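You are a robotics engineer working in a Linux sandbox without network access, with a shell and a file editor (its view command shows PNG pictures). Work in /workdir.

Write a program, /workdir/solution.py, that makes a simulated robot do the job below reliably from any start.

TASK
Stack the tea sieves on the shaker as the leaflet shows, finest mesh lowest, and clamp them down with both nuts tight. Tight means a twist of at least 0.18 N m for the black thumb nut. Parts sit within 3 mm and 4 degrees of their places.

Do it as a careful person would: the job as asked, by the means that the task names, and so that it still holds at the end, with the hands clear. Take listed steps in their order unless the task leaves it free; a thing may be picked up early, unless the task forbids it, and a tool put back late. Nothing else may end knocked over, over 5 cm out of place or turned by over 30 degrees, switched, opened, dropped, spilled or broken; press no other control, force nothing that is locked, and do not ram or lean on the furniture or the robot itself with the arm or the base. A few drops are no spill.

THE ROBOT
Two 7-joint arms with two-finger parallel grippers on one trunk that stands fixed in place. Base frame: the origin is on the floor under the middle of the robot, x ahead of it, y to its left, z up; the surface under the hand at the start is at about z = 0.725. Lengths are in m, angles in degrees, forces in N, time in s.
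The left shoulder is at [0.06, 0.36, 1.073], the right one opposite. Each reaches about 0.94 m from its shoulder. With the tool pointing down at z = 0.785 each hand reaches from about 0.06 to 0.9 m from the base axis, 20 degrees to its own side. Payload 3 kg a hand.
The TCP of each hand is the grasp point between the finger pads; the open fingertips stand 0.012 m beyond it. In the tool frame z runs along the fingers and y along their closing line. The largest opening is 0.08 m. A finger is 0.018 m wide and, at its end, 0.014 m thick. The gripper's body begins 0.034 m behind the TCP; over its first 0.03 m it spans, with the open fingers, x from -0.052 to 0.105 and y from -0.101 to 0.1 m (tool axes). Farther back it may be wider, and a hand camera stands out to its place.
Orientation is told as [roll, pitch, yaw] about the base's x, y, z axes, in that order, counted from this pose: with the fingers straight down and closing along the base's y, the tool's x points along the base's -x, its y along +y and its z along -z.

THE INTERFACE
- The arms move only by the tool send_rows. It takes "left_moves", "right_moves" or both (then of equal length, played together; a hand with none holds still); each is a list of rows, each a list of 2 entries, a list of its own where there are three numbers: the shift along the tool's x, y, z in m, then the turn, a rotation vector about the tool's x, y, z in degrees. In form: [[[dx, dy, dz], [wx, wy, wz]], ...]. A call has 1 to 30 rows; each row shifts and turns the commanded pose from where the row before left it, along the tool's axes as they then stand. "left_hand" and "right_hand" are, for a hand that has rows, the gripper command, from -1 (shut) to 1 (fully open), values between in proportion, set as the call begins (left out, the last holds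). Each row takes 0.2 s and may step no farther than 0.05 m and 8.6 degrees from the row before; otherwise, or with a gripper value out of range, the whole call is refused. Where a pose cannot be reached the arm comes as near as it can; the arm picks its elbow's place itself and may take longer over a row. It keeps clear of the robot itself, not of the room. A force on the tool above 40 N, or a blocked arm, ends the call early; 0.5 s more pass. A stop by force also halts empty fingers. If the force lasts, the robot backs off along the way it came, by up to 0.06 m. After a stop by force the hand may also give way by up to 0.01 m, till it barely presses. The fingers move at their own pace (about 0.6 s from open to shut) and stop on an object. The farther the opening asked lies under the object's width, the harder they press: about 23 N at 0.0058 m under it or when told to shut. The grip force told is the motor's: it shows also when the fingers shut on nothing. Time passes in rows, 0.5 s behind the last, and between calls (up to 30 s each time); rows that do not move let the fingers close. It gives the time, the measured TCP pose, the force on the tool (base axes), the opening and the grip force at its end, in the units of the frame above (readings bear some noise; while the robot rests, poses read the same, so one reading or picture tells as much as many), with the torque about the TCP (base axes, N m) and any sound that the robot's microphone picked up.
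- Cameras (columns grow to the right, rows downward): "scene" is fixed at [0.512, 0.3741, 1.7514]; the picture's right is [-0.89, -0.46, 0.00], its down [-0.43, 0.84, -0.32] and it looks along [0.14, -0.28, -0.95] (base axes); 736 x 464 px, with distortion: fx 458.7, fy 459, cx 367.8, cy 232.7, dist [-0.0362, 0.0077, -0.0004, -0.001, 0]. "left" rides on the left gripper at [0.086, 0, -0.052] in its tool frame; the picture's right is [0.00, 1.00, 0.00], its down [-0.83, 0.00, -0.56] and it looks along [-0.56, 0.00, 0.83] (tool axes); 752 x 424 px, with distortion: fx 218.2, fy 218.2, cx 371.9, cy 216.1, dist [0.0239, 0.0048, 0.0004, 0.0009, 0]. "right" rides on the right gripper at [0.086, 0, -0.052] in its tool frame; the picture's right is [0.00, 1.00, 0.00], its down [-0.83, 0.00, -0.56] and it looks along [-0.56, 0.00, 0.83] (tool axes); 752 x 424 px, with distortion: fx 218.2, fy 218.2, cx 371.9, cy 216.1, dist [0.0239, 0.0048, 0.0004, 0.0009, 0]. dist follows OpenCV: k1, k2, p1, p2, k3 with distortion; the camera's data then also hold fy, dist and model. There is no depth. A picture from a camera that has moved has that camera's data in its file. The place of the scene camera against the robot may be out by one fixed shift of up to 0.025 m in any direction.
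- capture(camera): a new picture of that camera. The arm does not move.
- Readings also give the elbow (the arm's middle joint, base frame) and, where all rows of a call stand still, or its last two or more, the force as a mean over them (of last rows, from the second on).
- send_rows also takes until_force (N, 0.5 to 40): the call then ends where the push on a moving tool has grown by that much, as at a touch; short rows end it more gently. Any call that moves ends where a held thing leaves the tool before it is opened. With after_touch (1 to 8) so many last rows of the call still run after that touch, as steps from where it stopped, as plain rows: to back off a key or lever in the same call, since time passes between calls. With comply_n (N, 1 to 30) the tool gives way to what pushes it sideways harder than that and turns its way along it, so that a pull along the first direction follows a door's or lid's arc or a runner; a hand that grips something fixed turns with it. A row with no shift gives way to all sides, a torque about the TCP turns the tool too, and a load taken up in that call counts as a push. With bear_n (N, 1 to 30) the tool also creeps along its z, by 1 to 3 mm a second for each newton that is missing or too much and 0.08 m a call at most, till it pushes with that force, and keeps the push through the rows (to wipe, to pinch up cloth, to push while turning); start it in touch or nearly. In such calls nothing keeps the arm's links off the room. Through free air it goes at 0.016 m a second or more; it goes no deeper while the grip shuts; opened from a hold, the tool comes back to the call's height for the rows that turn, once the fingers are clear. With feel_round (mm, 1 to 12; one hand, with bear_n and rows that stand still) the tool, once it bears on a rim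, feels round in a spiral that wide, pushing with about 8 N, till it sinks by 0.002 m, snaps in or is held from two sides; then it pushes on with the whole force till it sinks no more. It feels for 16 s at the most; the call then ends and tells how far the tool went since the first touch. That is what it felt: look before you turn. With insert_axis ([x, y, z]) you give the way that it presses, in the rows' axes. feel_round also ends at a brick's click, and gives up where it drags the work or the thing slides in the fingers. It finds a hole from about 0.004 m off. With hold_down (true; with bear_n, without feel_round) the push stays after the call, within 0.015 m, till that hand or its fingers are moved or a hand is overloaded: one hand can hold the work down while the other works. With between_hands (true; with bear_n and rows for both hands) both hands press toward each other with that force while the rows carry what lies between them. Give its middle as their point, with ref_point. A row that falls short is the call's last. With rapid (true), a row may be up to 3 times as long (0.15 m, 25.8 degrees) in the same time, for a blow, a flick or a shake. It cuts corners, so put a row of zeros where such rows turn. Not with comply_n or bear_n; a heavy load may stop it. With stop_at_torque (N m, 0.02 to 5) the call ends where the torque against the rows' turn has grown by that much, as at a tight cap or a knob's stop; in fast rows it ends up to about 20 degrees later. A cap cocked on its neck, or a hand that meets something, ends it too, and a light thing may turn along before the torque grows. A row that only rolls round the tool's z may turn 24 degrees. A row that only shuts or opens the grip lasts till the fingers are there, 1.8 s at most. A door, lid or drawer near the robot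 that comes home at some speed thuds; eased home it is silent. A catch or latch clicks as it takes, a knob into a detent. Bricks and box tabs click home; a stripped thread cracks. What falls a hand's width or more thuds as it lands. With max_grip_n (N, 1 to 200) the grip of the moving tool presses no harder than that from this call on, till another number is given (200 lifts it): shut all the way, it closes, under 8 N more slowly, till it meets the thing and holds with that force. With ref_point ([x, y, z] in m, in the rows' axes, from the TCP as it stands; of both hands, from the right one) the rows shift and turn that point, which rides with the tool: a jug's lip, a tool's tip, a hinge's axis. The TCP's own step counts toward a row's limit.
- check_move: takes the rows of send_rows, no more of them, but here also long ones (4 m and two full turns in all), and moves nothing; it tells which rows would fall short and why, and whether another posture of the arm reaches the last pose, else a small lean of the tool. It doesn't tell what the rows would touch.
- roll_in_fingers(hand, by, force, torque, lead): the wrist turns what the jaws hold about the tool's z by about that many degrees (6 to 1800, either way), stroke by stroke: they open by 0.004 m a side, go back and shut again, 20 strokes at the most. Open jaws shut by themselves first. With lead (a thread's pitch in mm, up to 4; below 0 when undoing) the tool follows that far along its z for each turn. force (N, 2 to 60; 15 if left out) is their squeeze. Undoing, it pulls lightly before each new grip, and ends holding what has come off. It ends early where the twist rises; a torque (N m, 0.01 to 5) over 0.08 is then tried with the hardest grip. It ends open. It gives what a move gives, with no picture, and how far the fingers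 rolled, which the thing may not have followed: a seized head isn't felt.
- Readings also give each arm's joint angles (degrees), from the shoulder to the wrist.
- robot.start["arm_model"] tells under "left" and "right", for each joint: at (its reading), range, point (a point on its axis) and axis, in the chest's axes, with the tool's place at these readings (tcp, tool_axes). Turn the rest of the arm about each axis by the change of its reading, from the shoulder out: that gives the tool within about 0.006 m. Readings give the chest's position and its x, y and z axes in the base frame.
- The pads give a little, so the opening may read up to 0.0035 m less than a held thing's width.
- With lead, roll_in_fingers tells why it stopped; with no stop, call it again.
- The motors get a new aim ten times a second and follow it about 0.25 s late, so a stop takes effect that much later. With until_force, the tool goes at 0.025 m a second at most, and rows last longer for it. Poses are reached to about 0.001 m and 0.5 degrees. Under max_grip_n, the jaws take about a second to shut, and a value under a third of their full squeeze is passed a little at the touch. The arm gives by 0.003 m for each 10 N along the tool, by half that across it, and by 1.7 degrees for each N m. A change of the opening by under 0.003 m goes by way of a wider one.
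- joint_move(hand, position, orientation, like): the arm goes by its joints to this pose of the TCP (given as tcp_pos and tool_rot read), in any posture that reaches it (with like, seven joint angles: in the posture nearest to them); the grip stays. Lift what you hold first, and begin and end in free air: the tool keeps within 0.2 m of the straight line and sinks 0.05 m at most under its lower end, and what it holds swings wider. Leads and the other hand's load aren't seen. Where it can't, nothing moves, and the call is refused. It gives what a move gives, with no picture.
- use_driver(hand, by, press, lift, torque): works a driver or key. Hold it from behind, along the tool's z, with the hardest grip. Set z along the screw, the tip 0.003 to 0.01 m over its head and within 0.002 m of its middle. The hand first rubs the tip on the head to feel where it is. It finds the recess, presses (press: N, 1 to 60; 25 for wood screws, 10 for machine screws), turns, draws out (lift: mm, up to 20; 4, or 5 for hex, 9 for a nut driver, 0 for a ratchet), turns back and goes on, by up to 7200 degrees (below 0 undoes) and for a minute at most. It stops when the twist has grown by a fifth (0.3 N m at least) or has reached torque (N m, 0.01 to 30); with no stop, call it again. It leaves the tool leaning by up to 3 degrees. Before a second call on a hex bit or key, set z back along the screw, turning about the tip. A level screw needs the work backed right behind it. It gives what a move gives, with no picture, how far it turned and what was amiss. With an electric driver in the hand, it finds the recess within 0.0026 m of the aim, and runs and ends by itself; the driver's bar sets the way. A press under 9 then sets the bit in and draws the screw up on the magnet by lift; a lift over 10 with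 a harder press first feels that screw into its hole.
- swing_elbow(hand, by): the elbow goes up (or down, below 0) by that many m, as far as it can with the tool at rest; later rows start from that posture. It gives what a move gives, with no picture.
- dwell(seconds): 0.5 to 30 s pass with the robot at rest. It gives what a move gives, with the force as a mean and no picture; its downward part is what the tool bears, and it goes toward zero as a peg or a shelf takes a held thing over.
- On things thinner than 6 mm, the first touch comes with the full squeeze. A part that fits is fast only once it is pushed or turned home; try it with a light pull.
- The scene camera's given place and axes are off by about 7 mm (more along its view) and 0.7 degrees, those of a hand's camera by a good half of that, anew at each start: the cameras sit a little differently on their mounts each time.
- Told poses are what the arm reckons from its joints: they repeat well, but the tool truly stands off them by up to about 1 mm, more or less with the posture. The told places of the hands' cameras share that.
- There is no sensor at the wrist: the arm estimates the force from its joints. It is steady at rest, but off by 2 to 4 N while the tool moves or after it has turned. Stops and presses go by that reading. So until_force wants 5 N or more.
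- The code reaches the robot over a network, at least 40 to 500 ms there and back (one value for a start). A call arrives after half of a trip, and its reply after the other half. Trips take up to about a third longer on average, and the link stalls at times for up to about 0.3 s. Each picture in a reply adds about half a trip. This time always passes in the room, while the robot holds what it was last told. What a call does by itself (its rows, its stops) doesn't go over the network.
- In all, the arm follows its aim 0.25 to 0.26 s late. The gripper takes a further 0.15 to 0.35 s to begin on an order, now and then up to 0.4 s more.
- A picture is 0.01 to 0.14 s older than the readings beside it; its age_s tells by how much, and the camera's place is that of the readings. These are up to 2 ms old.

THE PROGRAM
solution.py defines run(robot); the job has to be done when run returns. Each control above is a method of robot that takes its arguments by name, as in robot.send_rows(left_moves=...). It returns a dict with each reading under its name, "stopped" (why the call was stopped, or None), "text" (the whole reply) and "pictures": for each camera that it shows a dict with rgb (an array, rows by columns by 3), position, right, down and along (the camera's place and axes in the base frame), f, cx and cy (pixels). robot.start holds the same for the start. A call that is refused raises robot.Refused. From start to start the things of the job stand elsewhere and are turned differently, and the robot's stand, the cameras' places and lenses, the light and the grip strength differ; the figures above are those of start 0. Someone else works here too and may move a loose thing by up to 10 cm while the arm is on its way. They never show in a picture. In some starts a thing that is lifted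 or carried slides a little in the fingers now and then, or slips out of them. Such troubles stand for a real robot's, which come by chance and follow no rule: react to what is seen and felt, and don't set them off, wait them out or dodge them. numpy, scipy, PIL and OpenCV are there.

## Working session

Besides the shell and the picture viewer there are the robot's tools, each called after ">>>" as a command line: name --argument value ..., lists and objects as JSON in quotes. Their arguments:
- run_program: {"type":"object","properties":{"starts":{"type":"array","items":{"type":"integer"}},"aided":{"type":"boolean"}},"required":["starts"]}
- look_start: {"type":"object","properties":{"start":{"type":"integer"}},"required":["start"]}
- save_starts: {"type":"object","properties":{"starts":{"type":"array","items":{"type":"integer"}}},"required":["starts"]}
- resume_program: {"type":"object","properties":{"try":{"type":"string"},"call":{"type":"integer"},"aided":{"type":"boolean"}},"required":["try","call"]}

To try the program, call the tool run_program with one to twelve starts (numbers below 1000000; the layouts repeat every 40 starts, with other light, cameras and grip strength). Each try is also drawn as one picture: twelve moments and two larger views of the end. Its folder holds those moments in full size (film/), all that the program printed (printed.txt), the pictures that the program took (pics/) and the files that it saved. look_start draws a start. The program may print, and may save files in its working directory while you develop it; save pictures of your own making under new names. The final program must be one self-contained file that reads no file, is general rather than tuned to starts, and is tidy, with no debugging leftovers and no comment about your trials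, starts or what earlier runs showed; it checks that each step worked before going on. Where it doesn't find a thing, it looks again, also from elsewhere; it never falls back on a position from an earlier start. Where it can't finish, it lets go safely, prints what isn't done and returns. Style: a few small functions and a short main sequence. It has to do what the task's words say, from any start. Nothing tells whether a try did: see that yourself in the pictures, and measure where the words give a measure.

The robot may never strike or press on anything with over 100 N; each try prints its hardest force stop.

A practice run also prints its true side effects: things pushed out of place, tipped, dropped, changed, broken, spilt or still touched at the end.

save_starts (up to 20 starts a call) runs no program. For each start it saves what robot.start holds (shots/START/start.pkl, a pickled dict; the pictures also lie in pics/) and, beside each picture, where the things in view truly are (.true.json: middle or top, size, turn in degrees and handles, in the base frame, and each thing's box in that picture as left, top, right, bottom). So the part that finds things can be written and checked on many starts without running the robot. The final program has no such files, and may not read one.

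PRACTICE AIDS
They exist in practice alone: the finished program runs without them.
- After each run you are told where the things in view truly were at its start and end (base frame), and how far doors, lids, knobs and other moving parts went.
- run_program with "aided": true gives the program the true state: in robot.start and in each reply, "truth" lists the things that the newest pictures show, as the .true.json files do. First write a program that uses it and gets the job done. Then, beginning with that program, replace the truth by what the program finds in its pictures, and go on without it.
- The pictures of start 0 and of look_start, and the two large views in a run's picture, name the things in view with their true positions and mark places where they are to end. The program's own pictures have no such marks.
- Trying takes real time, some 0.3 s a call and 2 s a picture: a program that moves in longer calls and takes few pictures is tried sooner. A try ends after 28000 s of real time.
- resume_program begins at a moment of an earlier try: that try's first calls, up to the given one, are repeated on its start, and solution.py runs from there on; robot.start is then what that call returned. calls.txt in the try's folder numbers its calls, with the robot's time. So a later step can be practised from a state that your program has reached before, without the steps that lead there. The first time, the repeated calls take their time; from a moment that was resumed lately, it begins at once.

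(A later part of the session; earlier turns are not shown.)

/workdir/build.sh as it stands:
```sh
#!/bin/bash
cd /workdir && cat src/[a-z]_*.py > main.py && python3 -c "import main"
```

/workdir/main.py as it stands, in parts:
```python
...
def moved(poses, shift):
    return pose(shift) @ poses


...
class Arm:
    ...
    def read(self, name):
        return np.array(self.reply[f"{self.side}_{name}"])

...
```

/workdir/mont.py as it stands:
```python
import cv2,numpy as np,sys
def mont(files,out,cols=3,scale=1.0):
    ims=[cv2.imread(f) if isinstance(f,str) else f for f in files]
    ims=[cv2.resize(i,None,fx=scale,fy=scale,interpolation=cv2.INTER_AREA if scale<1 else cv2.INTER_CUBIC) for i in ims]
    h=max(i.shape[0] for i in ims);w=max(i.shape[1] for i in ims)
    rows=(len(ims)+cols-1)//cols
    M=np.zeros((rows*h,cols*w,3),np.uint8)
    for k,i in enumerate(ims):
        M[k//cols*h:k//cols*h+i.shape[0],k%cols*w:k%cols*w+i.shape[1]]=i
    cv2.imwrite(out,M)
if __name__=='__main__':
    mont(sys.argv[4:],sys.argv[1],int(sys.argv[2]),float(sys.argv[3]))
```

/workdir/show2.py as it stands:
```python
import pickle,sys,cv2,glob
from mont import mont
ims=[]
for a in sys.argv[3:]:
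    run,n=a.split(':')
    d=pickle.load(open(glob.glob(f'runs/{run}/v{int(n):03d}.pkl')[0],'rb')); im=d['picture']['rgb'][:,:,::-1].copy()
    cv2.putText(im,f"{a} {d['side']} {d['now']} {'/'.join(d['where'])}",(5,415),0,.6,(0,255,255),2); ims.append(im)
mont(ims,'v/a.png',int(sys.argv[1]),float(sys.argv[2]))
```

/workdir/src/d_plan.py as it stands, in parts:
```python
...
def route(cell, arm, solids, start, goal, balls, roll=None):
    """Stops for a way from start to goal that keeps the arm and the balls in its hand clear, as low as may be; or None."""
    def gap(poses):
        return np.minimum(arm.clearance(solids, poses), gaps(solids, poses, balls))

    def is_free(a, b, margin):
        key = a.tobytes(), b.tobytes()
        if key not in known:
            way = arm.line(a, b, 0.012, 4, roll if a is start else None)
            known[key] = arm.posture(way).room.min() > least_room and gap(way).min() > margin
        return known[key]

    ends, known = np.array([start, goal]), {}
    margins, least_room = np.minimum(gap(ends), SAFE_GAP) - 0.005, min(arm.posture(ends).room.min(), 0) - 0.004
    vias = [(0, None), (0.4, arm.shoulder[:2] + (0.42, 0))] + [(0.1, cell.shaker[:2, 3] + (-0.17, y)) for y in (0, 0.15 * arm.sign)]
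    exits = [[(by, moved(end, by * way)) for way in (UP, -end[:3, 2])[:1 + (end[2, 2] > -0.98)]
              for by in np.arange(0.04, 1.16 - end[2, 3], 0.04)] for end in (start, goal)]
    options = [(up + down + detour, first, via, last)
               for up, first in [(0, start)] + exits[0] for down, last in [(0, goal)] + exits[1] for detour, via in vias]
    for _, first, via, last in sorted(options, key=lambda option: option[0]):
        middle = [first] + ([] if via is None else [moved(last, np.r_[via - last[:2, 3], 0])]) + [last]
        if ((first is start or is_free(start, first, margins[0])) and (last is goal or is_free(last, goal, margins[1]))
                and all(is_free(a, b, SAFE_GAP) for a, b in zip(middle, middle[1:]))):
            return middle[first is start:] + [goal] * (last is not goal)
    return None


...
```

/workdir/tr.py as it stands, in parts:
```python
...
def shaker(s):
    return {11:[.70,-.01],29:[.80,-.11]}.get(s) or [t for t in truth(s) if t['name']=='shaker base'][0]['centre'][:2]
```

>>> run_program --starts '[160,161,163,164,168,169]' --aided true

```text
start 160: the program ran to its end; ended at 1066 s after 684 calls; force stops 0; side effects: sieve bar was dropped, not set down; sieve red was dropped, not set down; sieve yellow was dropped, not set down; sieve lid was dropped, not set down; picture: runs/034_start160/film.png
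truly, at the start (base frame, m): sieve pan middle [0.687, -0.216, 0.752], turned 82.0 degrees; blue sieve middle [0.849, -0.267, 0.752], turned 4.0 degrees; green sieve middle [0.856, 0.322, 0.752], turned 149.0 degrees; yellow sieve middle [0.694, 0.242, 0.752], turned 78.0 degrees; red sieve middle [0.824, -0.129, 0.752], turned -177.0 degrees; sieve lid middle [0.61, -0.064, 0.747], turned 85.0 degrees; clamp bar middle [0.636, 0.088, 0.738], turned -46.0 degrees; black thumb nut middle [0.62, 0.461, 0.733], turned -18.0 degrees; black thumb nut middle [0.586, 0.288, 0.734], turned 27.0 degrees; sieve set board middle [0.75, 0.04, 0.729], turned -90.0 degrees; shaker base middle [0.8, 0.04, 0.854], turned -90.0 degrees
truly, at the end (base frame, m): sieve pan middle [0.8, 0.041, 0.788], turned 111.0 degrees; blue sieve middle [0.8, 0.041, 0.818], turned 77.0 degrees; green sieve middle [0.8, 0.041, 0.848], turned 98.0 degrees; yellow sieve middle [0.801, 0.041, 0.878], turned 1.0 degrees; red sieve middle [0.801, 0.041, 0.908], turned -147.0 degrees; sieve lid middle [0.801, 0.041, 0.933], turned 175.0 degrees; clamp bar middle [0.801, 0.041, 0.953], turned -90.0 degrees; black thumb nut middle [0.8, 0.116, 0.973], turned -16.0 degrees; black thumb nut middle [0.8, -0.036, 0.973], turned 59.0 degrees
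pan: injected drop
blue sieve: it is not where it was
blue sieve: injected drop
green sieve: injected drop
yellow sieve: injected drop
red sieve: injected drop
lid: injected drop
clamp bar: injected drop
left nut: injected drop
right nut: injected drop
Done: the sieves are stacked and both nuts are tight.

start 161: the program ran to its end; ended at 445 s after 234 calls; force stops 0; side effects: none; picture: runs/034_start161/film.png
truly, at the start (base frame, m): sieve pan middle [0.475, -0.37, 0.752], turned -90.0 degrees; blue sieve middle [0.62, -0.37, 0.752], turned -90.0 degrees; green sieve middle [0.72, 0.242, 0.75], turned -90.0 degrees; yellow sieve middle [0.4, 0.27, 0.75], turned 133.0 degrees; red sieve middle [0.62, -0.24, 0.752], turned -90.0 degrees; sieve lid middle [0.475, -0.235, 0.747], turned -90.0 degrees; clamp bar middle [0.395, -0.033, 0.737], turned 81.0 degrees; black thumb nut middle [0.712, 0.13, 0.734], turned -82.0 degrees; black thumb nut middle [0.575, 0.388, 0.733], turned -3.0 degrees; shaker base middle [0.6, -0.06, 0.854], turned -90.0 degrees; sieve set board middle [0.55, -0.06, 0.729], turned -90.0 degrees
truly, at the end (base frame, m): sieve pan middle [0.487, -0.241, 0.773], turned -36.0 degrees; blue sieve middle [0.62, -0.37, 0.752], turned -90.0 degrees; green sieve middle [0.72, 0.242, 0.75], turned -90.0 degrees; yellow sieve middle [0.4, 0.27, 0.75], turned 133.0 degrees; red sieve middle [0.62, -0.24, 0.752], turned -90.0 degrees; sieve lid middle [0.475, -0.235, 0.747], turned -90.0 degrees; clamp bar middle [0.425, 0.101, 0.738], turned 90.0 degrees; black thumb nut middle [0.446, -0.058, 0.741], turned -102.0 degrees; black thumb nut middle [0.575, 0.388, 0.733], turned -3.0 degrees
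pan: injected drop
Not done (the pan is not in sight): pan, blue sieve, green sieve, yellow sieve, red sieve, lid, clamp bar, left nut, right nut

start 163: the program ran to its end; ended at 1305 s after 779 calls; force stops 0; side effects: none; picture: runs/034_start163/film.png
truly, at the start (base frame, m): sieve pan middle [0.491, -0.214, 0.752], turned -11.0 degrees; blue sieve middle [0.67, -0.22, 0.752], turned -90.0 degrees; green sieve middle [0.668, 0.475, 0.75], turned 88.0 degrees; yellow sieve middle [0.49, 0.421, 0.752], turned -32.0 degrees; red sieve middle [0.67, -0.09, 0.752], turned -90.0 degrees; sieve lid middle [0.496, -0.08, 0.747], turned 0.0 degrees; clamp bar middle [0.515, 0.09, 0.738], turned -90.0 degrees; black thumb nut middle [0.439, 0.101, 0.736], turned -61.0 degrees; black thumb nut middle [0.46, 0.253, 0.741], turned -91.0 degrees; shaker base middle [0.65, 0.09, 0.854], turned -90.0 degrees; sieve set board middle [0.6, 0.09, 0.729], turned -90.0 degrees; folded teal t-shirt middle [0.624, -0.469, 0.754], turned -89.0 degrees; folded teal t-shirt middle [0.641, -0.464, 0.734], turned -91.0 degrees
truly, at the end (base frame, m): sieve pan middle [0.65, 0.091, 0.788], turned -3.0 degrees; blue sieve middle [0.65, 0.09, 0.818], turned -38.0 degrees; green sieve middle [0.651, 0.091, 0.848], turned 44.0 degrees; yellow sieve middle [0.651, 0.09, 0.878], turned -66.0 degrees; red sieve middle [0.65, 0.09, 0.908], turned -80.0 degrees; sieve lid middle [0.65, 0.091, 0.933], turned 33.0 degrees; clamp bar middle [0.649, 0.089, 0.953], turned -90.0 degrees; black thumb nut middle [0.65, 0.014, 0.973], turned 47.0 degrees; black thumb nut middle [0.65, 0.166, 0.973], turned -102.0 degrees
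pan: injected drop
pan: it lies otherwise than was thought
pan: no hand can take it to its place
blue sieve: injected drop
green sieve: injected drop
yellow sieve: injected drop
red sieve: injected drop
red sieve: it is not where it was
lid: injected drop
clamp bar: it does not slide
clamp bar: injected drop
left nut: injected drop
right nut: injected drop
Done: the sieves are stacked and both nuts are tight.

start 164: the program ran to its end; ended at 535 s after 339 calls; force stops 0; side effects: none; picture: runs/034_start164/film.png
truly, at the start (base frame, m): sieve pan middle [0.625, -0.37, 0.752], turned -90.0 degrees; blue sieve middle [0.77, -0.37, 0.752], turned -90.0 degrees; green sieve middle [0.862, 0.245, 0.75], turned 3.0 degrees; yellow sieve middle [0.614, 0.321, 0.75], turned 71.0 degrees; red sieve middle [0.77, -0.24, 0.752], turned -90.0 degrees; sieve lid middle [0.625, -0.235, 0.747], turned -90.0 degrees; clamp bar middle [0.526, -0.24, 0.73], turned -89.0 degrees; black thumb nut middle [0.821, 0.126, 0.741], turned -38.0 degrees; black thumb nut middle [0.705, 0.082, 0.741], turned 148.0 degrees; shaker base middle [0.75, -0.06, 0.854], turned -90.0 degrees; sieve set board middle [0.7, -0.06, 0.729], turned -90.0 degrees
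truly, at the end (base frame, m): sieve pan middle [0.75, -0.059, 0.788], turned 4.0 degrees; blue sieve middle [0.75, -0.059, 0.818], turned -11.0 degrees; green sieve middle [0.573, 0.107, 0.752], turned 141.0 degrees; yellow sieve middle [0.614, 0.321, 0.75], turned 71.0 degrees; red sieve middle [0.77, -0.24, 0.752], turned -90.0 degrees; sieve lid middle [0.625, -0.235, 0.747], turned -90.0 degrees; clamp bar middle [0.579, -0.058, 0.738], turned -90.0 degrees; black thumb nut middle [0.821, 0.126, 0.741], turned -38.0 degrees; black thumb nut middle [0.705, 0.082, 0.741], turned 148.0 degrees
pan: injected drop
blue sieve: injected drop
green sieve: injected drop
Not done (the green sieve is not in sight): green sieve, yellow sieve, red sieve, lid, clamp bar, left nut, right nut

start 168: the program ran to its end; ended at 865 s after 518 calls; force stops 0; side effects: none; picture: runs/034_start168/film.png
truly, at the start (base frame, m): sieve pan middle [0.589, -0.364, 0.752], turned 92.0 degrees; blue sieve middle [0.77, -0.37, 0.752], turned -90.0 degrees; green sieve middle [0.86, 0.28, 0.749], turned -82.0 degrees; yellow sieve middle [0.659, 0.226, 0.752], turned 16.0 degrees; red sieve middle [0.748, -0.237, 0.752], turned -2.0 degrees; sieve lid middle [0.625, -0.235, 0.747], turned -90.0 degrees; clamp bar middle [0.569, 0.002, 0.738], turned -120.0 degrees; black thumb nut middle [0.54, -0.14, 0.734], turned -79.0 degrees; black thumb nut middle [0.808, 0.117, 0.741], turned 152.0 degrees; sieve set board middle [0.7, -0.06, 0.729], turned -90.0 degrees; shaker base middle [0.75, -0.06, 0.854], turned -90.0 degrees
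truly, at the end (base frame, m): sieve pan middle [0.75, -0.059, 0.788], turned 114.0 degrees; blue sieve middle [0.694, -0.279, 0.778], turned -87.0 degrees; green sieve middle [0.86, 0.28, 0.749], turned -82.0 degrees; yellow sieve middle [0.659, 0.226, 0.752], turned 16.0 degrees; red sieve middle [0.748, -0.237, 0.752], turned -2.0 degrees; sieve lid middle [0.625, -0.235, 0.747], turned -90.0 degrees; clamp bar middle [0.569, 0.002, 0.738], turned -120.0 degrees; black thumb nut middle [0.597, -0.06, 0.741], turned -75.0 degrees; black thumb nut middle [0.808, 0.117, 0.741], turned 152.0 degrees
pan: injected drop
blue sieve: injected drop
blue sieve: it slipped out of the fingers
blue sieve: it lies otherwise than was thought
blue sieve: the fingers met something on the way down
blue sieve: it lies otherwise than was thought
blue sieve: it is not where it was
Not done (the blue sieve is not in sight): blue sieve, green sieve, yellow sieve, red sieve, lid, clamp bar, left nut, right nut

start 169: the program ran to its end; ended at 360 s after 197 calls; force stops 0; side effects: none; picture: runs/034_start169/film.png
truly, at the start (base frame, m): sieve pan middle [0.625, -0.22, 0.752], turned -90.0 degrees; blue sieve middle [0.77, -0.22, 0.752], turned -90.0 degrees; green sieve middle [0.77, 0.475, 0.75], turned 170.0 degrees; yellow sieve middle [0.598, 0.318, 0.752], turned 21.0 degrees; red sieve middle [0.77, -0.09, 0.752], turned -90.0 degrees; sieve lid middle [0.625, -0.085, 0.747], turned -90.0 degrees; clamp bar middle [0.582, 0.123, 0.738], turned 145.0 degrees; black thumb nut middle [0.847, 0.37, 0.741], turned -98.0 degrees; black thumb nut middle [0.729, 0.228, 0.741], turned 41.0 degrees; sieve set board middle [0.7, 0.09, 0.729],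 turned -90.0 degrees; shaker base middle [0.75, 0.09, 0.854], turned -90.0 degrees
truly, at the end (base frame, m): sieve pan middle [0.63, -0.095, 0.773], turned -73.0 degrees; blue sieve middle [0.77, -0.22, 0.752], turned -90.0 degrees; green sieve middle [0.77, 0.475, 0.75], turned 170.0 degrees; yellow sieve middle [0.598, 0.318, 0.752], turned 21.0 degrees; red sieve middle [0.77, -0.09, 0.752], turned -90.0 degrees; sieve lid middle [0.625, -0.085, 0.747], turned -90.0 degrees; clamp bar middle [0.582, 0.123, 0.738], turned 145.0 degrees; black thumb nut middle [0.847, 0.37, 0.741], turned -98.0 degrees; black thumb nut middle [0.729, 0.228, 0.741], turned 41.0 degrees
pan: injected drop
pan: it lies otherwise than was thought
pan: it lies otherwise than was thought
pan: no hand can take it to its place
pan: the fingers met something on the way down
pan: no hand can take it to its place
pan: the fingers met something on the way down
pan: no hand can take it to its place
Not done (gave up on the pan): pan, blue sieve, green sieve, yellow sieve, red sieve, lid, clamp bar, left nut, right nut
```

```bash
cd /workdir; for s in 161 164 168 169; do echo "#### $s"; grep -v "elbow\|TXT" runs/034_start$s/log.txt | sed 's/ cpu.*//' | awk -v k=$s 'BEGIN{n=(k==164?3:(k==168?2:1))} /INJECT/{c++} c>=n' | cut -c1-170 | head -42; done
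```

```text
#### 161
[112 t207 r292] INJECT pan rel [-0.114 -0.2    0.014]
[114 t210 r295] !! injected drop | right off [0.1 0.1 0. ] rot [ 0.1  0.1 -0.1] F [ 0.6  0.7 -1.2] op 0.0000 room 0.086 None [ -4.1  15.7  27.9 146.8 -21.3  20.5   2.1]
[126 t228 r318] sightings pan v23 []
[137 t250 r342] sightings pan v26 []
[149 t273 r368] sightings pan v29 []
[161 t296 r397] sightings pan v32 []
[171 t316 r423] sightings pan v35 [([-0.02, 0.02, -0.0], 'steel')]
[182 t339 r449] near pan [38, 39] 0.25 [-0.013  0.016 -0.009] err [100.  195.4   5.7] tilt 8.2/0 steel
[193 t360 r475] sightings pan v40 [([-0.11, -0.19, -0.04], 'steel')]
[199 t372 r491] near pan [43, 44] 0.33 [-0.113 -0.182 -0.05 ] err [ -0.8   0.4 -35.1] tilt 2.5/0 steel
[208 t389 r512] sightings pan v45 []
[217 t408 r535] sightings pan v48 [([-0.0, 0.0, 0.0], 'steel'), ([-0.14, -0.19, -0.03], 'steel'), ([0.0, -0.01, -0.0], 'steel')]
[226 t426 r556] near pan [51, 52] 0.72 [-0.     0.    -0.024] err [110.9 181.9  -9.1] tilt 2.4/0 steel
[233 t439 r572] near pan [53, 54] 0.29 [-0.115 -0.179 -0.044] err [ -8.1   3.1 -30. ] tilt 15.0/0 steel
[233 t439 r572] !! the pan is not in sight | right off [ 0.4 -0.2 -0.6] rot [-0.3 -0.3  0.2] F [ 1.5  0.4 -0.4] op 0.0120 room 0.092 None [ 32.6   2.9 -17.8 153.8   1.4  
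#### 164
[229 t339 r517] INJECT green sieve rel [-0.118  0.148  0.252]
[231 t341 r520] !! injected drop | left off [-0.3 -0.1  0.7] rot [-0.1 -0.   0. ] F [ 0.5  0.6 -1. ] op 0.0000 room 0.112 None [  3.2  22.9  29.5  95.4  -2.9  59.3 -58.3]
[242 t356 r541] sightings green sieve v49 []
[255 t379 r569] sightings green sieve v52 []
[266 t399 r594] sightings green sieve v55 []
[277 t418 r618] sightings green sieve v58 []
[291 t442 r642] sightings green sieve v61 []
[304 t466 r668] sightings green sieve v64 []
[314 t483 r692] sightings green sieve v67 [([-0.18, 0.17, -0.04], 'green')]
[323 t501 r713] near green sieve [70, 71] 0.64 [-0.177  0.167 -0.045] err [ 1.6 -0.1 -9.3] tilt 0.5/180 steel
[338 t529 r745] sightings green sieve v72 []
[338 t529 r745] !! the green sieve is not in sight | right off [0.3 0.5 0. ] rot [-0.2  0.2  0.3] F [ 1.4 -0.3 -2.2] op 0.0119 room 0.064 None [  15.2   41.5   14.7   78.
#### 168
[134 t205 r303] INJECT blue sieve rel [ 0.02  -0.309  0.039]
[136 t208 r307] !! injected drop | right off [-0.1  0.5  0.5] rot [ 0.1  0.1 -0. ] F [ 1.4 -0.9  0.9] op 0.0000 room 0.163 None [ 15.7  32.1  -6.8 109.    5.6  39.5 -60.3
[147 t224 r328] sightings blue sieve v30 [([0.01, -0.26, -0.04], 'blue')]
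[154 t236 r341] near blue sieve [33, 34] 0.41 [ 0.003 -0.251 -0.022] err [-0.5  4.1 -6.2] tilt 21.5/27 blue
[165 t254 r361] sightings blue sieve v35 [([-0.0, -0.26, -0.03], 'blue')]
[173 t267 r379] near blue sieve [38, 39] 0.50 [ 0.003 -0.252 -0.018] err [ 1.9  0.8 -3.7] tilt 28.4/27 blue
[184 t287 r408] sightings blue sieve v40 []
[195 t307 r432] sightings blue sieve v43 [([0.0, -0.26, -0.04], 'blue')]
[201 t319 r448] near blue sieve [46, 47] 0.40 [ 0.004 -0.25  -0.022] err [-0.1  4.9 -6.8] tilt 23.0/27 blue
[214 t342 r475] sightings blue sieve v48 []
[227 t364 r502] sightings blue sieve v51 [([0.0, -0.26, -0.03], 'blue')]
[234 t377 r517] near blue sieve [54, 55] 0.56 [ 0.001 -0.252 -0.013] err [-0.  -0.7  0.5] tilt 33.0/27 blue
[238 t383 r525] spot blue sieve v56 ['pick'] 0.72 err [ 0.2 -0.8  0.6] tilt 27.4/27 moved [ 0.5 -1.6 -0.9]
[244 t390 r536] spot blue sieve v57 ['pick', 'check_load'] 0.70 err [ 0.2 -0.6 -0. ] tilt 27.7/28 moved [1.  0.9 0.1]
[244 t390 r536] pick blue sieve r c0.8 t33/0 goal [ 0.75  -0.06   0.798] opening 0.0040
[246 t393 r541]   STOP send_rows stopped in row 8 (right hand): the held thing left the tool; the commanded pose is now the measured one
[246 t393 r541] !! it slipped out of the fingers | right off [ 51.5 -74.   -7.6] rot [  8.7   2.  -18.8] F [0.3 1.8 1.1] op 0.0000 room 0.156 stopped in row 8 (right hand
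[257 t409 r562] sightings blue sieve v58 []
[268 t428 r585] sightings blue sieve v61 [([-0.06, -0.2, -0.03], 'blue')]
[276 t442 r599] near blue sieve [64, 65] 0.43 [-0.053 -0.185 -0.022] err [  2.    4.3 -15.5] tilt 19.0/24 blue
[288 t462 r621] sightings blue sieve v66 []
[299 t481 r645] sightings blue sieve v69 [([-0.06, -0.2, -0.03], 'blue')]
[305 t494 r661] near blue sieve [72, 73] 0.40 [-0.057 -0.185 -0.026] err [  0.9   4.5 -18.8] tilt 15.0/24 blue
[319 t518 r688] sightings blue sieve v74 []
[331 t540 r712] sightings blue sieve v77 [([-0.06, -0.19, -0.03], 'blue')]
[338 t553 r727] near blue sieve [80, 81] 0.39 [-0.057 -0.187 -0.027] err [  0.6   3.6 -19.2] tilt 13.1/24 blue
[347 t569 r749] sightings blue sieve v82 []
[358 t589 r772] sightings blue sieve v85 [([-0.06, -0.21, -0.03], 'blue')]
[365 t603 r788] near blue sieve [88, 89] 0.43 [-0.054 -0.185 -0.023] err [  1.8   4.  -15.8] tilt 17.4/24 blue
[369 t609 r796] spot blue sieve v90 ['pick'] 0.45 err [  6.6  13.5 -15.1] tilt 20.8/24 moved [5.4 9.4 0.5]
[369 t609 r796] !! it lies otherwise than was thought | right off [ 0.3  0.4 -0.2] rot [ 0.1 -0.1  0.1] F [1.  0.6 0.1] op 0.0240 room 0.108 None [  1.4  32.8  11.2 117.5
[374 t614 r803] spot blue sieve v91 ['pick'] 0.41 err [  3.7  13.4 -16.1] tilt 14.2/24 moved [-3.9 -1.9 -1.6]
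[376 t617 r807] !! the fingers met something on the way down | right off [0.2 0.5 7.2] rot [ 0.  -0.7 -0.3] F [-0.7  0.8  4. ] op 0.0240 room 0.085 stopped in row 6 (righ
[381 t622 r816] spot blue sieve v92 ['pick'] 0.45 err [ 12.1  12.  -20.8] tilt 19.7/24 moved [10.8 -0.1 -4.2]
[381 t622 r816] !! it lies otherwise than was thought | right off [0.4 1.1 2.5] rot [-0.1 -0.5 -0. ] F [-0.5  1.4  5.9] op 0.0238 room 0.107 None [ 12.7  33.5   1.6 114.7
[385 t629 r827] spot blue sieve v93 ['pick'] 0.16 None moved None
[385 t629 r827] !! it is not where it was | right off [-0.1 -0.3  0.3] rot [0.1 0.1 0.2] F [ 0.1 -0.4  2.6] op 0.0240 room 0.018 None [ -27.3   42.5   30.2  113.5   -4.5 
[398 t649 r849] sightings blue sieve v94 [([-0.06, -0.22, -0.04], 'blue')]
[405 t662 r862] near blue sieve [97, 98] 0.40 [-0.04  -0.206 -0.036] err [  7.2  10.2 -28.3] tilt 26.6/25 steel
[416 t679 r882] sightings blue sieve v99 []
[427 t701 r905] sightings blue sieve v102 []
[438 t720 r926] sightings blue sieve v105 [([-0.05, -0.22, -0.04], 'blue')]
#### 169
[64 t113 r169] INJECT pan rel [-0.126 -0.279  0.003]
[66 t117 r174] !! injected drop | left off [-0.2 -0.2  0. ] rot [-0.  -0.  -0.1] F [-0.5 -2.8 -0.3] op 0.0000 room 0.120 None [ 18.   45.1  23.9  96.5 -24.6  44.  -54.2]
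[81 t142 r212] sightings pan v15 []
[94 t168 r243] sightings pan v18 [([0.0, 0.0, -0.0], 'steel')]
[101 t176 r255] near pan [21, 22] 0.86 [ 0.003  0.004 -0.021] err [119.  184.1  -7.3] tilt 20.7/0 steel
[107 t187 r266] spot pan v23 ['pick'] 0.48 err [119.3 191.2 -10.4] tilt 10.0/0 moved [-3.4  5.4 -4. ]
[107 t187 r266] !! it lies otherwise than was thought | left off [-0.2  0.4 -0.5] rot [-0. -0.  0.] F [ 0.8 -0.5  1.8] op 0.0239 room 0.016 None [   8.3   53.    18.9   7
[108 t188 r269] relay_plan pan l c3.5 t19/10 goal [0.736 0.33  0.732]
[108 t188 r269] shove_plan pan None
[114 t202 r285] spot pan v24 ['pick'] 0.64 err [111.  182.9 -13.9] tilt 1.8/0 moved [ -8.6 -11.4  -3.8]
[114 t202 r285] !! it lies otherwise than was thought | left off [-0.1  0.3  0.8] rot [ 0.1 -0.2 -0.1] F [ 2.9  3.  -1.2] op 0.0239 room 0.035 None [ 32.4  40.8 -13.1 103
[115 t205 r287] relay_plan pan None
[115 t205 r287] shove_plan pan None
[115 t205 r287] !! no hand can take it to its place | left off [-0.1 -0.3 -0. ] rot [ 0. -0. -0.] F [ 2.6  3.  -1. ] op 0.0239 room 0.037 None [ 32.5  37.6 -13.2 105.1 -1
[127 t221 r306] sightings pan v25 [([-0.12, -0.18, -0.04], 'steel'), ([0.0, -0.0, -0.0], 'steel')]
[135 t237 r325] near pan [28, 29] 0.36 [-0.106 -0.176 -0.029] err [  6.9   4.9 -16.7] tilt 28.7/0 steel
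[147 t266 r355] near pan [30, 31] 0.74 [-0.001 -0.002 -0.023] err [118.7 184.4  -8.6] tilt 3.1/0 steel
[147 t266 r356] relay_plan pan l c3.5 t3/0 goal [0.736 0.33  0.732]
[147 t266 r356] shove_plan pan None
[152 t274 r366] spot pan v32 ['pick'] 0.68 err [123.8 187.6 -12.5] tilt 1.5/0 moved [ 4.1  3.9 -4. ]
[154 t277 r370] !! the fingers met something on the way down | left off [ 1.1 -0.6  6.7] rot [-0.3 -0.3  0.2] F [ 0.1  1.4 -1. ] op 0.0239 room -0.008 stopped in row 5 (l
[155 t278 r373] relay_plan pan None
[155 t278 r373] shove_plan pan None
[155 t278 r373] !! no hand can take it to its place | left off [-0.3  0.6 -0.6] rot [ 0.3  0.6 -0. ] F [ 1.  -0.2 -0.2] op 0.0239 room -0.005 None [ 17.7  72.9   9.   40.
[156 t280 r375] !! the hand did not get there | left off [-0.6  0.3  0. ] rot [ 0.1 -0.   0. ] F [-0.4 -0.4 -2. ] op 0.0239 room -0.006 None [ 17.5  69.8   9.2  42.2  -8.
[165 t293 r390] sightings pan v33 [([-0.12, -0.18, -0.04], 'steel'), ([0.0, -0.0, -0.0], 'steel'), ([0.03, -0.12, 0.0], 'steel')]
[173 t309 r408] near pan [35, 36] 0.33 [-0.109 -0.183 -0.029] err [  4.7   4.9 -15.7] tilt 20.4/0 steel
[185 t338 r443] near pan [37, 38] 0.74 [-0.001 -0.001 -0.024] err [118.6 184.6  -9. ] tilt 3.0/0 steel
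[185 t338 r444] relay_plan pan l c4.4 t3/0 goal [0.736 0.33  0.732]
[185 t338 r444] shove_plan pan None
[190 t346 r455] spot pan v39 ['pick'] 0.68 err [122.3 189.  -12.4] tilt 1.5/0 moved [ 2.5  4.7 -3.4]
[192 t349 r459]   STOP send_rows stopped in row 5 (left hand): the arm was blocked (hand on something outside); the commanded pose is now the m
[192 t349 r459] !! the fingers met something on the way down | left off [ 3.4 -4.8 18.9] rot [-0.2 -0.8 -0.3] F [ 1.1 -0.9 -1.6] op 0.0239 room -0.004 stopped in row 5 (l
[193 t350 r462] relay_plan pan None
[193 t350 r462] shove_plan pan None
[193 t350 r462] !! no hand can take it to its place | left off [ 0.2  1.1 -0.3] rot [ 0.   0.1 -0. ] F [-0.4 -2.  -2.4] op 0.0239 room -0.002 None [ 19.6  69.4   1.4  44.
[194 t352 r464] !! gave up on the pan | left off [-0.2  0.  -0.5] rot [ 0.1  0.1 -0. ] F [ 2.3 -1.2 -3.2] op 0.0239 room -0.002 None [ 19.5  66.8   1.5  45.8  -0.2  67.6 
```

```bash
cd /workdir; python3 - <<'E'
def sub(f,a,b):
    s=open(f).read(); assert s.count(a)==1,(f,a,s.count(a)); open(f,'w').write(s.replace(a,b))
P='src/d_plan.py'
sub(P,'''    vias = [(0, None), (0.4, arm.shoulder[:2] + (0.42, 0))] + [(0.1, cell.shaker[:2, 3] + (-0.17, y)) for y in (0, 0.15 * arm.sign)]
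''','''    front, beside, corner = cell.shaker[:2, 3] + [(-0.17, 0), (-0.17, 0.15 * arm.sign), (-0.12, 0.18 * np.sign((start - cell.shaker)[1, 3]))]
    detours = [(0, []), (0.1, [front]), (0.1, [beside]), (0.13, [corner, front]), (0.4, [arm.shoulder[:2] + (0.42, 0)])]
''')
sub(P,'''    options = [(up + down + detour, first, via, last)
               for up, first in [(0, start)] + exits[0] for down, last in [(0, goal)] + exits[1] for detour, via in vias]
    for _, first, via, last in sorted(options, key=lambda option: option[0]):
        middle = [first] + ([] if via is None else [moved(last, np.r_[via - last[:2, 3], 0])]) + [last]''','''    options = [(up + down + extra, first, vias, last)
               for up, first in [(0, start)] + exits[0] for down, last in [(0, goal)] + exits[1] for extra, vias in detours]
    for _, first, vias, last in sorted(options, key=lambda option: option[0]):
        middle = [first] + [moved(like, np.r_[via - like[:2, 3], 0]) for via, like in zip(vias, (first, last)[-len(vias):])] + [last]''')
E
./build.sh; time OMP_NUM_THREADS=1 timeout 570 python3 t17.py | awk '$NF>0.05 || /\[/'
```

```text
12 green sieve L 0.80 D 0.45 minx -0.17 over 0.12
15 green sieve L 0.71 D 0.42 minx -0.17 over 0.08
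30 red sieve L 0.59 D 0.34 minx -0.17 over 0.08
pan [ 0.4   0.34 -0.17  0.  ]
blue sieve [ 0.48  0.35 -0.17  0.  ]
green sieve [ 0.53  0.42 -0.17  0.01]
yellow sieve [ 0.49  0.47 -0.17  0.01]
red sieve [ 0.48  0.33 -0.17  0.01]
lid [ 0.42  0.4  -0.17  0.  ]
clamp bar [ 0.45  0.43 -0.17  0.  ]
left nut [ 0.43  0.43 -0.09  0.02]
right nut [ 0.5   0.49 -0.15  0.  ]
real	1m18.994s
user	2m29.488s
sys	0m1.012s
```

```bash
cd /workdir; for s in 160 163; do echo "#### $s"; grep -v "elbow\|TXT" runs/034_start$s/log.txt | sed 's/ cpu.*//' | grep "INJECT\|near\|sightings\|!!\|_plan" | grep -v "injected drop" | cut -c1-150 | tail -n +5; done
```

```text
#### 160
[50 t89 r128] relay_plan right nut l c1.0 t1/10 goal [0.646 0.16  0.732]
[50 t89 r128] shove_plan right nut None
[89 t148 r231] INJECT pan rel [-0.118 -0.033  0.063]
[106 t175 r265] sightings pan v19 [([-0.13, 0.01, -0.03], 'steel'), ([-0.0, 0.02, -0.01], 'steel')]
[114 t189 r279] near pan [22, 23] 0.67 [-0.128  0.011 -0.029] err [ 0.8 -1.1  0.4] tilt 5.5/5 steel
[139 t225 r334] !! it is not where it was | right off [-0.4 -0.2 -0.9] rot [ 0.3 -0.5 -0. ] F [-0.2  2.2 -0.4] op 0.0239 room 0.054 None [  4.9  55.2 
[149 t239 r353] sightings blue sieve v29 [([-0.02, -0.3, -0.04], 'blue')]
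[155 t250 r366] near blue sieve [32, 33] 0.66 [-0.021 -0.305 -0.036] err [ 0.1 -0.4  0.4] tilt 0.4/0 blue
[165 t261 r382] INJECT blue sieve rel [-0.04  -0.244  0.019]
[178 t280 r406] sightings blue sieve v36 [([-0.05, -0.21, -0.03], 'blue')]
[184 t291 r424] near blue sieve [39, 40] 0.52 [-0.049 -0.203 -0.017] err [-0.3  0.7 -2.3] tilt 24.6/27 blue
[196 t314 r455] sightings blue sieve v41 [([-0.04, -0.21, -0.03], 'blue')]
[204 t331 r475] near blue sieve [44, 45] 0.45 [-0.04  -0.209 -0.026] err [  6.1   0.5 -11.6] tilt 30.4/27 blue
[215 t350 r502] sightings blue sieve v46 []
[227 t372 r529] sightings blue sieve v49 [([-0.05, -0.2, -0.03], 'blue')]
[233 t384 r544] near blue sieve [52, 53] 0.49 [-0.046 -0.202 -0.022] err [ 3.9  2.1 -6.2] tilt 21.0/27 blue
[245 t405 r570] sightings blue sieve v54 []
[257 t428 r598] sightings blue sieve v57 [([-0.05, -0.21, -0.03], 'blue')]
[264 t440 r611] near blue sieve [60, 61] 0.65 [-0.048 -0.204 -0.015] err [-0.4  0.1  0.2] tilt 26.9/27 blue
[300 t496 r693] INJECT green sieve rel [0.021 0.256 0.05 ]
[313 t514 r718] sightings green sieve v68 [([0.01, 0.25, -0.04], 'green')]
[319 t526 r732] near green sieve [71, 72] 0.53 [ 0.01   0.25  -0.036] err [ 0.9 -0.4  0.3] tilt 0.3/0 green
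[329 t543 r752] sightings green sieve v73 [([0.01, 0.25, -0.04], 'green')]
[337 t558 r769] near green sieve [76, 77] 0.55 [ 0.01   0.25  -0.036] err [ 1.  -0.5  0.2] tilt 0.3/0 green
[371 t600 r843] INJECT yellow sieve rel [-0.118  0.037  0.105]
[384 t618 r867] sightings yellow sieve v84 [([-0.13, 0.01, -0.04], 'yellow')]
[391 t632 r881] near yellow sieve [87, 88] 0.78 [-0.127  0.006 -0.029] err [ 1.1 -1.2  0.3] tilt 6.1/6 yellow
[425 t680 r955] INJECT red sieve rel [-0.085 -0.16   0.175]
[438 t699 r979] sightings red sieve v95 [([-0.11, -0.16, -0.03], 'red')]
[445 t712 r993] near red sieve [98, 99] 0.73 [-0.107 -0.159 -0.034] err [-0.1  0.1  0.9] tilt 1.7/2 red
[480 t761 r1077] INJECT lid rel [-0.172 -0.015  0.157]
[493 t779 r1100] sightings lid v106 [([-0.17, 0.0, -0.03], 'black')]
[499 t790 r1112] near lid [109, 110] 0.72 [-0.169  0.001 -0.029] err [ 1.  -0.8  0.4] tilt 8.6/8 black
[532 t831 r1168] INJECT clamp bar rel [-0.167  0.003  0.132]
[545 t850 r1186] sightings clamp bar v117 [([-0.17, -0.02, -0.04], 'steel'), ([0.15, 0.03, -0.04], 'steel')]
[552 t865 r1199] near clamp bar [120, 121] 0.75 [-0.17  -0.019 -0.036] err [ 0.3 -0.9 -0.1] tilt 0.5/0 steel
[586 t909 r1251] INJECT left nut rel [-0.143  0.347  0.042]
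[599 t926 r1269] sightings left nut v128 [([-0.12, 0.31, -0.04], 'black')]
[605 t938 r1280] near left nut [131, 132] 0.69 [-0.122  0.307 -0.035] err [ 1.  -1.1  0.4] tilt 1.3/0 black
[637 t984 r1329] INJECT right nut rel [-0.17   0.015  0.202]
[652 t1008 r1351] sightings right nut v139 [([-0.16, -0.01, -0.04], 'black')]
[659 t1021 r1361] near right nut [142, 143] 0.70 [-0.164 -0.008 -0.036] err [ 1.3 -1.3  0. ] tilt 3.5/0 black
#### 163
[45 t84 r125] relay_plan right nut l c1.0 t31/0 goal [0.516 0.25  0.732]
[45 t84 r126] shove_plan right nut None
[82 t143 r228] INJECT pan rel [-0.137 -0.14   0.018]
[97 t168 r260] sightings pan v19 [([0.0, 0.0, -0.0], 'steel'), ([-0.13, -0.12, -0.04], 'steel')]
[107 t188 r282] near pan [22, 23] 0.73 [ 0.003 -0.001 -0.023] err [129.9 113.7  -6.6] tilt 16.4/12 steel
[112 t196 r292] !! it lies otherwise than was thought | left off [ 0.3 -0.4 -0.5] rot [ 0.2 -0.1  0.1] F [ 1.3 -1.4 -2.5] op 0.0239 room 0.079 None [ 
[113 t198 r296] relay_plan pan None
[113 t198 r296] shove_plan pan None
[113 t198 r296] !! no hand can take it to its place | left off [-0.6  0.6  0.2] rot [-0. -0.  0.] F [ 1.8 -0.8 -4.5] op 0.0239 room 0.085 None [ 15.7 
[126 t220 r324] sightings pan v25 [([-0.13, -0.12, -0.04], 'steel'), ([-0.01, -0.0, -0.0], 'steel')]
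[134 t237 r343] near pan [28, 29] 0.62 [-0.134 -0.119 -0.015] err [-0.3  0.1  1. ] tilt 12.6/12 steel
[171 t294 r431] INJECT blue sieve rel [-0.048 -0.157  0.051]
[187 t321 r467] sightings blue sieve v36 [([-0.07, -0.11, -0.03], 'blue')]
[197 t342 r492] near blue sieve [39, 40] 0.64 [-0.073 -0.104 -0.011] err [-0.4  0.1  0.9] tilt 23.3/23 blue
[233 t397 r578] INJECT green sieve rel [-0.047  0.202  0.045]
[246 t417 r606] sightings green sieve v47 [([-0.06, 0.17, -0.04], 'green')]
[252 t429 r621] near green sieve [50, 51] 0.45 [-0.06   0.177 -0.038] err [-2.2 -0.8 -2.5] tilt 3.9/0 green
[262 t446 r639] sightings green sieve v52 [([-0.06, 0.17, -0.04], 'green')]
[269 t460 r653] near green sieve [55, 56] 0.44 [-0.06   0.177 -0.039] err [-2.  -0.8 -2.8] tilt 3.7/0 green
[278 t476 r674] sightings green sieve v57 [([-0.06, 0.18, -0.04], 'green')]
[285 t490 r691] near green sieve [60, 61] 0.43 [-0.06   0.177 -0.039] err [-2.3 -0.9 -2.8] tilt 3.7/0 green
[296 t510 r716] sightings green sieve v62 [([-0.05, 0.18, -0.04], 'green')]
[304 t526 r735] near green sieve [65, 66] 0.42 [-0.059  0.178 -0.039] err [-1.4 -0.6 -2.7] tilt 3.6/0 green
[313 t541 r755] sightings green sieve v67 [([-0.06, 0.17, -0.04], 'green')]
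[319 t553 r770] near green sieve [70, 71] 0.41 [-0.059  0.177 -0.039] err [-1.7 -0.7 -2.7] tilt 3.8/0 green
[330 t574 r795] sightings green sieve v72 []
[342 t597 r824] sightings green sieve v75 [([-0.06, 0.18, -0.04], 'green')]
[349 t611 r841] near green sieve [78, 79] 0.43 [-0.059  0.177 -0.039] err [-1.7 -0.7 -2.7] tilt 3.5/0 green
[360 t630 r865] sightings green sieve v80 [([-0.06, 0.17, -0.04], 'green')]
[368 t645 r882] near green sieve [83, 84] 0.43 [-0.059  0.177 -0.039] err [-1.8 -0.7 -2.8] tilt 3.6/0 green
[402 t694 r961] INJECT yellow sieve rel [-0.134  0.154  0.068]
[415 t714 r986] sightings yellow sieve v91 [([-0.13, 0.12, -0.03], 'yellow')]
[422 t728 r1002] near yellow sieve [94, 95] 0.74 [-0.132  0.118 -0.023] err [-1.2 -1.1  0. ] tilt 3.5/4 yellow
[455 t774 r1077] INJECT red sieve rel [-0.013 -0.174  0.058]
[469 t796 r1102] sightings red sieve v102 [([-0.02, -0.18, -0.04], 'red')]
[476 t810 r1118] near red sieve [105, 106] 0.76 [-0.023 -0.175 -0.035] err [-0.1  0.7  0.7] tilt 0.3/0 red
[480 t814 r1125] !! it is not where it was | right off [ 0.   0.7 -0.1] rot [0.  0.1 0.2] F [0.6 0.7 0.8] op 0.0239 room 0.133 None [ 21.8  33.2   7.3
[490 t830 r1143] sightings red sieve v108 [([-0.03, -0.24, -0.03], 'red')]
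[496 t843 r1154] near red sieve [111, 112] 0.73 [-0.029 -0.235 -0.035] err [-0.5 -0.   0.5] tilt 0.4/0 red
[530 t891 r1209] INJECT lid rel [-0.159 -0.15   0.021]
[543 t911 r1228] sightings lid v119 [([-0.16, -0.12, -0.03], 'black')]
[552 t930 r1243] near lid [122, 123] 0.79 [-0.158 -0.115 -0.031] err [ 0.2  0.7 -0.5] tilt 6.2/6 black
[576 t966 r1291] relay_plan clamp bar l c6.8 t32/30 goal [0.475 0.089 0.732]
[576 t966 r1291] shove_plan clamp bar l c2.0 t0/0 goal [ 0.513 -0.071  0.732]
[582 t980 r1304] !! it does not slide | left off [ -0.4 128.3  -0.3] rot [-0. -0.  0.] F [-0.3 -0.2 -0.4] op 0.0000 room 0.098 stopped in row 10 (left
[594 t997 r1323] sightings clamp bar v128 [([-0.14, -0.04, -0.04], 'steel'), ([0.16, 0.01, -0.04], 'steel'), ([0.08, 0.04, -0.0], 'steel')]
[602 t1014 r1336] near clamp bar [131, 132] 0.72 [-0.137 -0.038 -0.037] err [-2.1 -0.9 -0.6] tilt 0.5/0 steel
[616 t1039 r1356] INJECT clamp bar rel [-0.136 -0.036  0.062]
[631 t1065 r1380] sightings clamp bar v135 [([-0.13, -0.04, -0.04], 'steel'), ([0.14, 0.04, -0.03], 'steel'), ([0.06, 0.06, -0.0], 'steel')]
[639 t1082 r1393] near clamp bar [138, 139] 0.70 [-0.135 -0.039 -0.037] err [-0.9 -0.7 -1. ] tilt 3.3/0 steel
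[639 t1082 r1395] relay_plan clamp bar l c2.8 t10/10 goal [0.475 0.089 0.732]
[639 t1082 r1396] shove_plan clamp bar l c1.8 t0/0 goal [ 0.513 -0.07   0.732]
[687 t1165 r1484] INJECT left nut rel [-0.115  0.126  0.108]
[700 t1185 r1502] sightings left nut v147 [([-0.08, 0.11, -0.04], 'black')]
[706 t1197 r1512] near left nut [150, 151] 0.64 [-0.08   0.113 -0.036] err [-0.9 -1.3 -0.6] tilt 1.6/0 black
[738 t1242 r1568] INJECT right nut rel [-0.154  0.072  0.128]
[751 t1260 r1587] sightings right nut v158 [([-0.16, 0.04, -0.04], 'black')]
[758 t1274 r1598] near right nut [161, 162] 0.67 [-0.159  0.043 -0.036] err [-1.  -1.4 -0.6] tilt 0.9/0 black
```

```bash
cd /workdir; grep -v "elbow" runs/034_start163/log.txt | sed 's/ cpu.*//' | awk '/^\[57[0-9]/{f=1} /^\[66[0-9]/{f=0} f' | cut -c1-260; sed -n 578,584p runs/034_start163/calls.txt | cut -c1-300; python3 show2.py 3 .8 034_start163:50 034_start163:51 034_start163:128 034_start161:43 034_start168:64 034_start168:65
```

```text
[572 t962 r1283] lower True off [ 0.5187 -0.149  -0.5223] F [-0.7  0.   0.2]
[576 t966 r1289] spot lid v127 ['put'] 0.70 err [-1.4 -1.8 -0.6] tilt 0.3/0 moved [-0.6  0.3 -0.4]
[576 t966 r1289] track_shaker 0.64 [0.6487 0.0891] 0.05
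[576 t966 r1289] == seat clamp bar
[576 t966 r1291] relay_plan clamp bar l c6.8 t32/30 goal [0.475 0.089 0.732]
[576 t966 r1291] shove_plan clamp bar l c2.0 t0/0 goal [ 0.513 -0.071  0.732]
[582 t980 r1304] !! it does not slide | left off [ -0.4 128.3  -0.3] rot [-0. -0.  0.] F [-0.3 -0.2 -0.4] op 0.0000 room 0.098 stopped in row 10 (left hand): the force on the tool changed [ 12.   30.6   8.7 134.8 -16.4  15.5  34.8]
[594 t997 r1323] sightings clamp bar v128 [([-0.14, -0.04, -0.04], 'steel'), ([0.16, 0.01, -0.04], 'steel'), ([0.08, 0.04, -0.0], 'steel')]
[602 t1014 r1336] near clamp bar [131, 132] 0.72 [-0.137 -0.038 -0.037] err [-2.1 -0.9 -0.6] tilt 0.5/0 steel
[609 t1029 r1346] spot clamp bar v133 ['pick'] 0.72 err [-0.3  0.7 -0.4] tilt 0.2/0 moved [1.8 1.6 0.2]
[615 t1037 r1355] spot clamp bar v134 ['pick', 'check_load'] 0.67 err [0.5 0.6 0. ] tilt 0.4/0 moved [-0.1  0.2  0.3]
[615 t1037 r1355] pick clamp bar r c2.6 t1/0 goal [0.649 0.089 0.947] opening 0.0274
[616 t1039 r1356] INJECT clamp bar rel [-0.136 -0.036  0.062]
[617 t1040 r1357]   TXT heard: thud
[618 t1042 r1358] !! injected drop | right off [0.1 0.1 0. ] rot [ 0. -0. -0.] F [ 0.   1.5 -1.3] op 0.0000 room 0.185 None [ 18.2  18.6  23.4 116.2 -10.   46.5 -42. ]
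[631 t1065 r1380] sightings clamp bar v135 [([-0.13, -0.04, -0.04], 'steel'), ([0.14, 0.04, -0.03], 'steel'), ([0.06, 0.06, -0.0], 'steel')]
[639 t1082 r1393] near clamp bar [138, 139] 0.70 [-0.135 -0.039 -0.037] err [-0.9 -0.7 -1. ] tilt 3.3/0 steel
[639 t1082 r1395] relay_plan clamp bar l c2.8 t10/10 goal [0.475 0.089 0.732]
[639 t1082 r1396] shove_plan clamp bar l c1.8 t0/0 goal [ 0.513 -0.07   0.732]
[652 t1113 r1424] spot clamp bar v140 ['shove'] 0.65 err [ 0.  -0.  -0.2] tilt 0.3/0 moved [ 0.1  1.7 -0.1]
[656 t1118 r1429] spot clamp bar v141 ['pick'] 0.73 err [-0.1  0.4  0.1] tilt 0.3/0 moved [-0.1  0.4  0.3]
578 972.9 s send_rows
579 974.2 s send_rows
580 976.6 s send_rows
581 977.5 s send_rows
582 980.3 s send_rows
583 981.6 s send_rows
584 982.8 s send_rows
```

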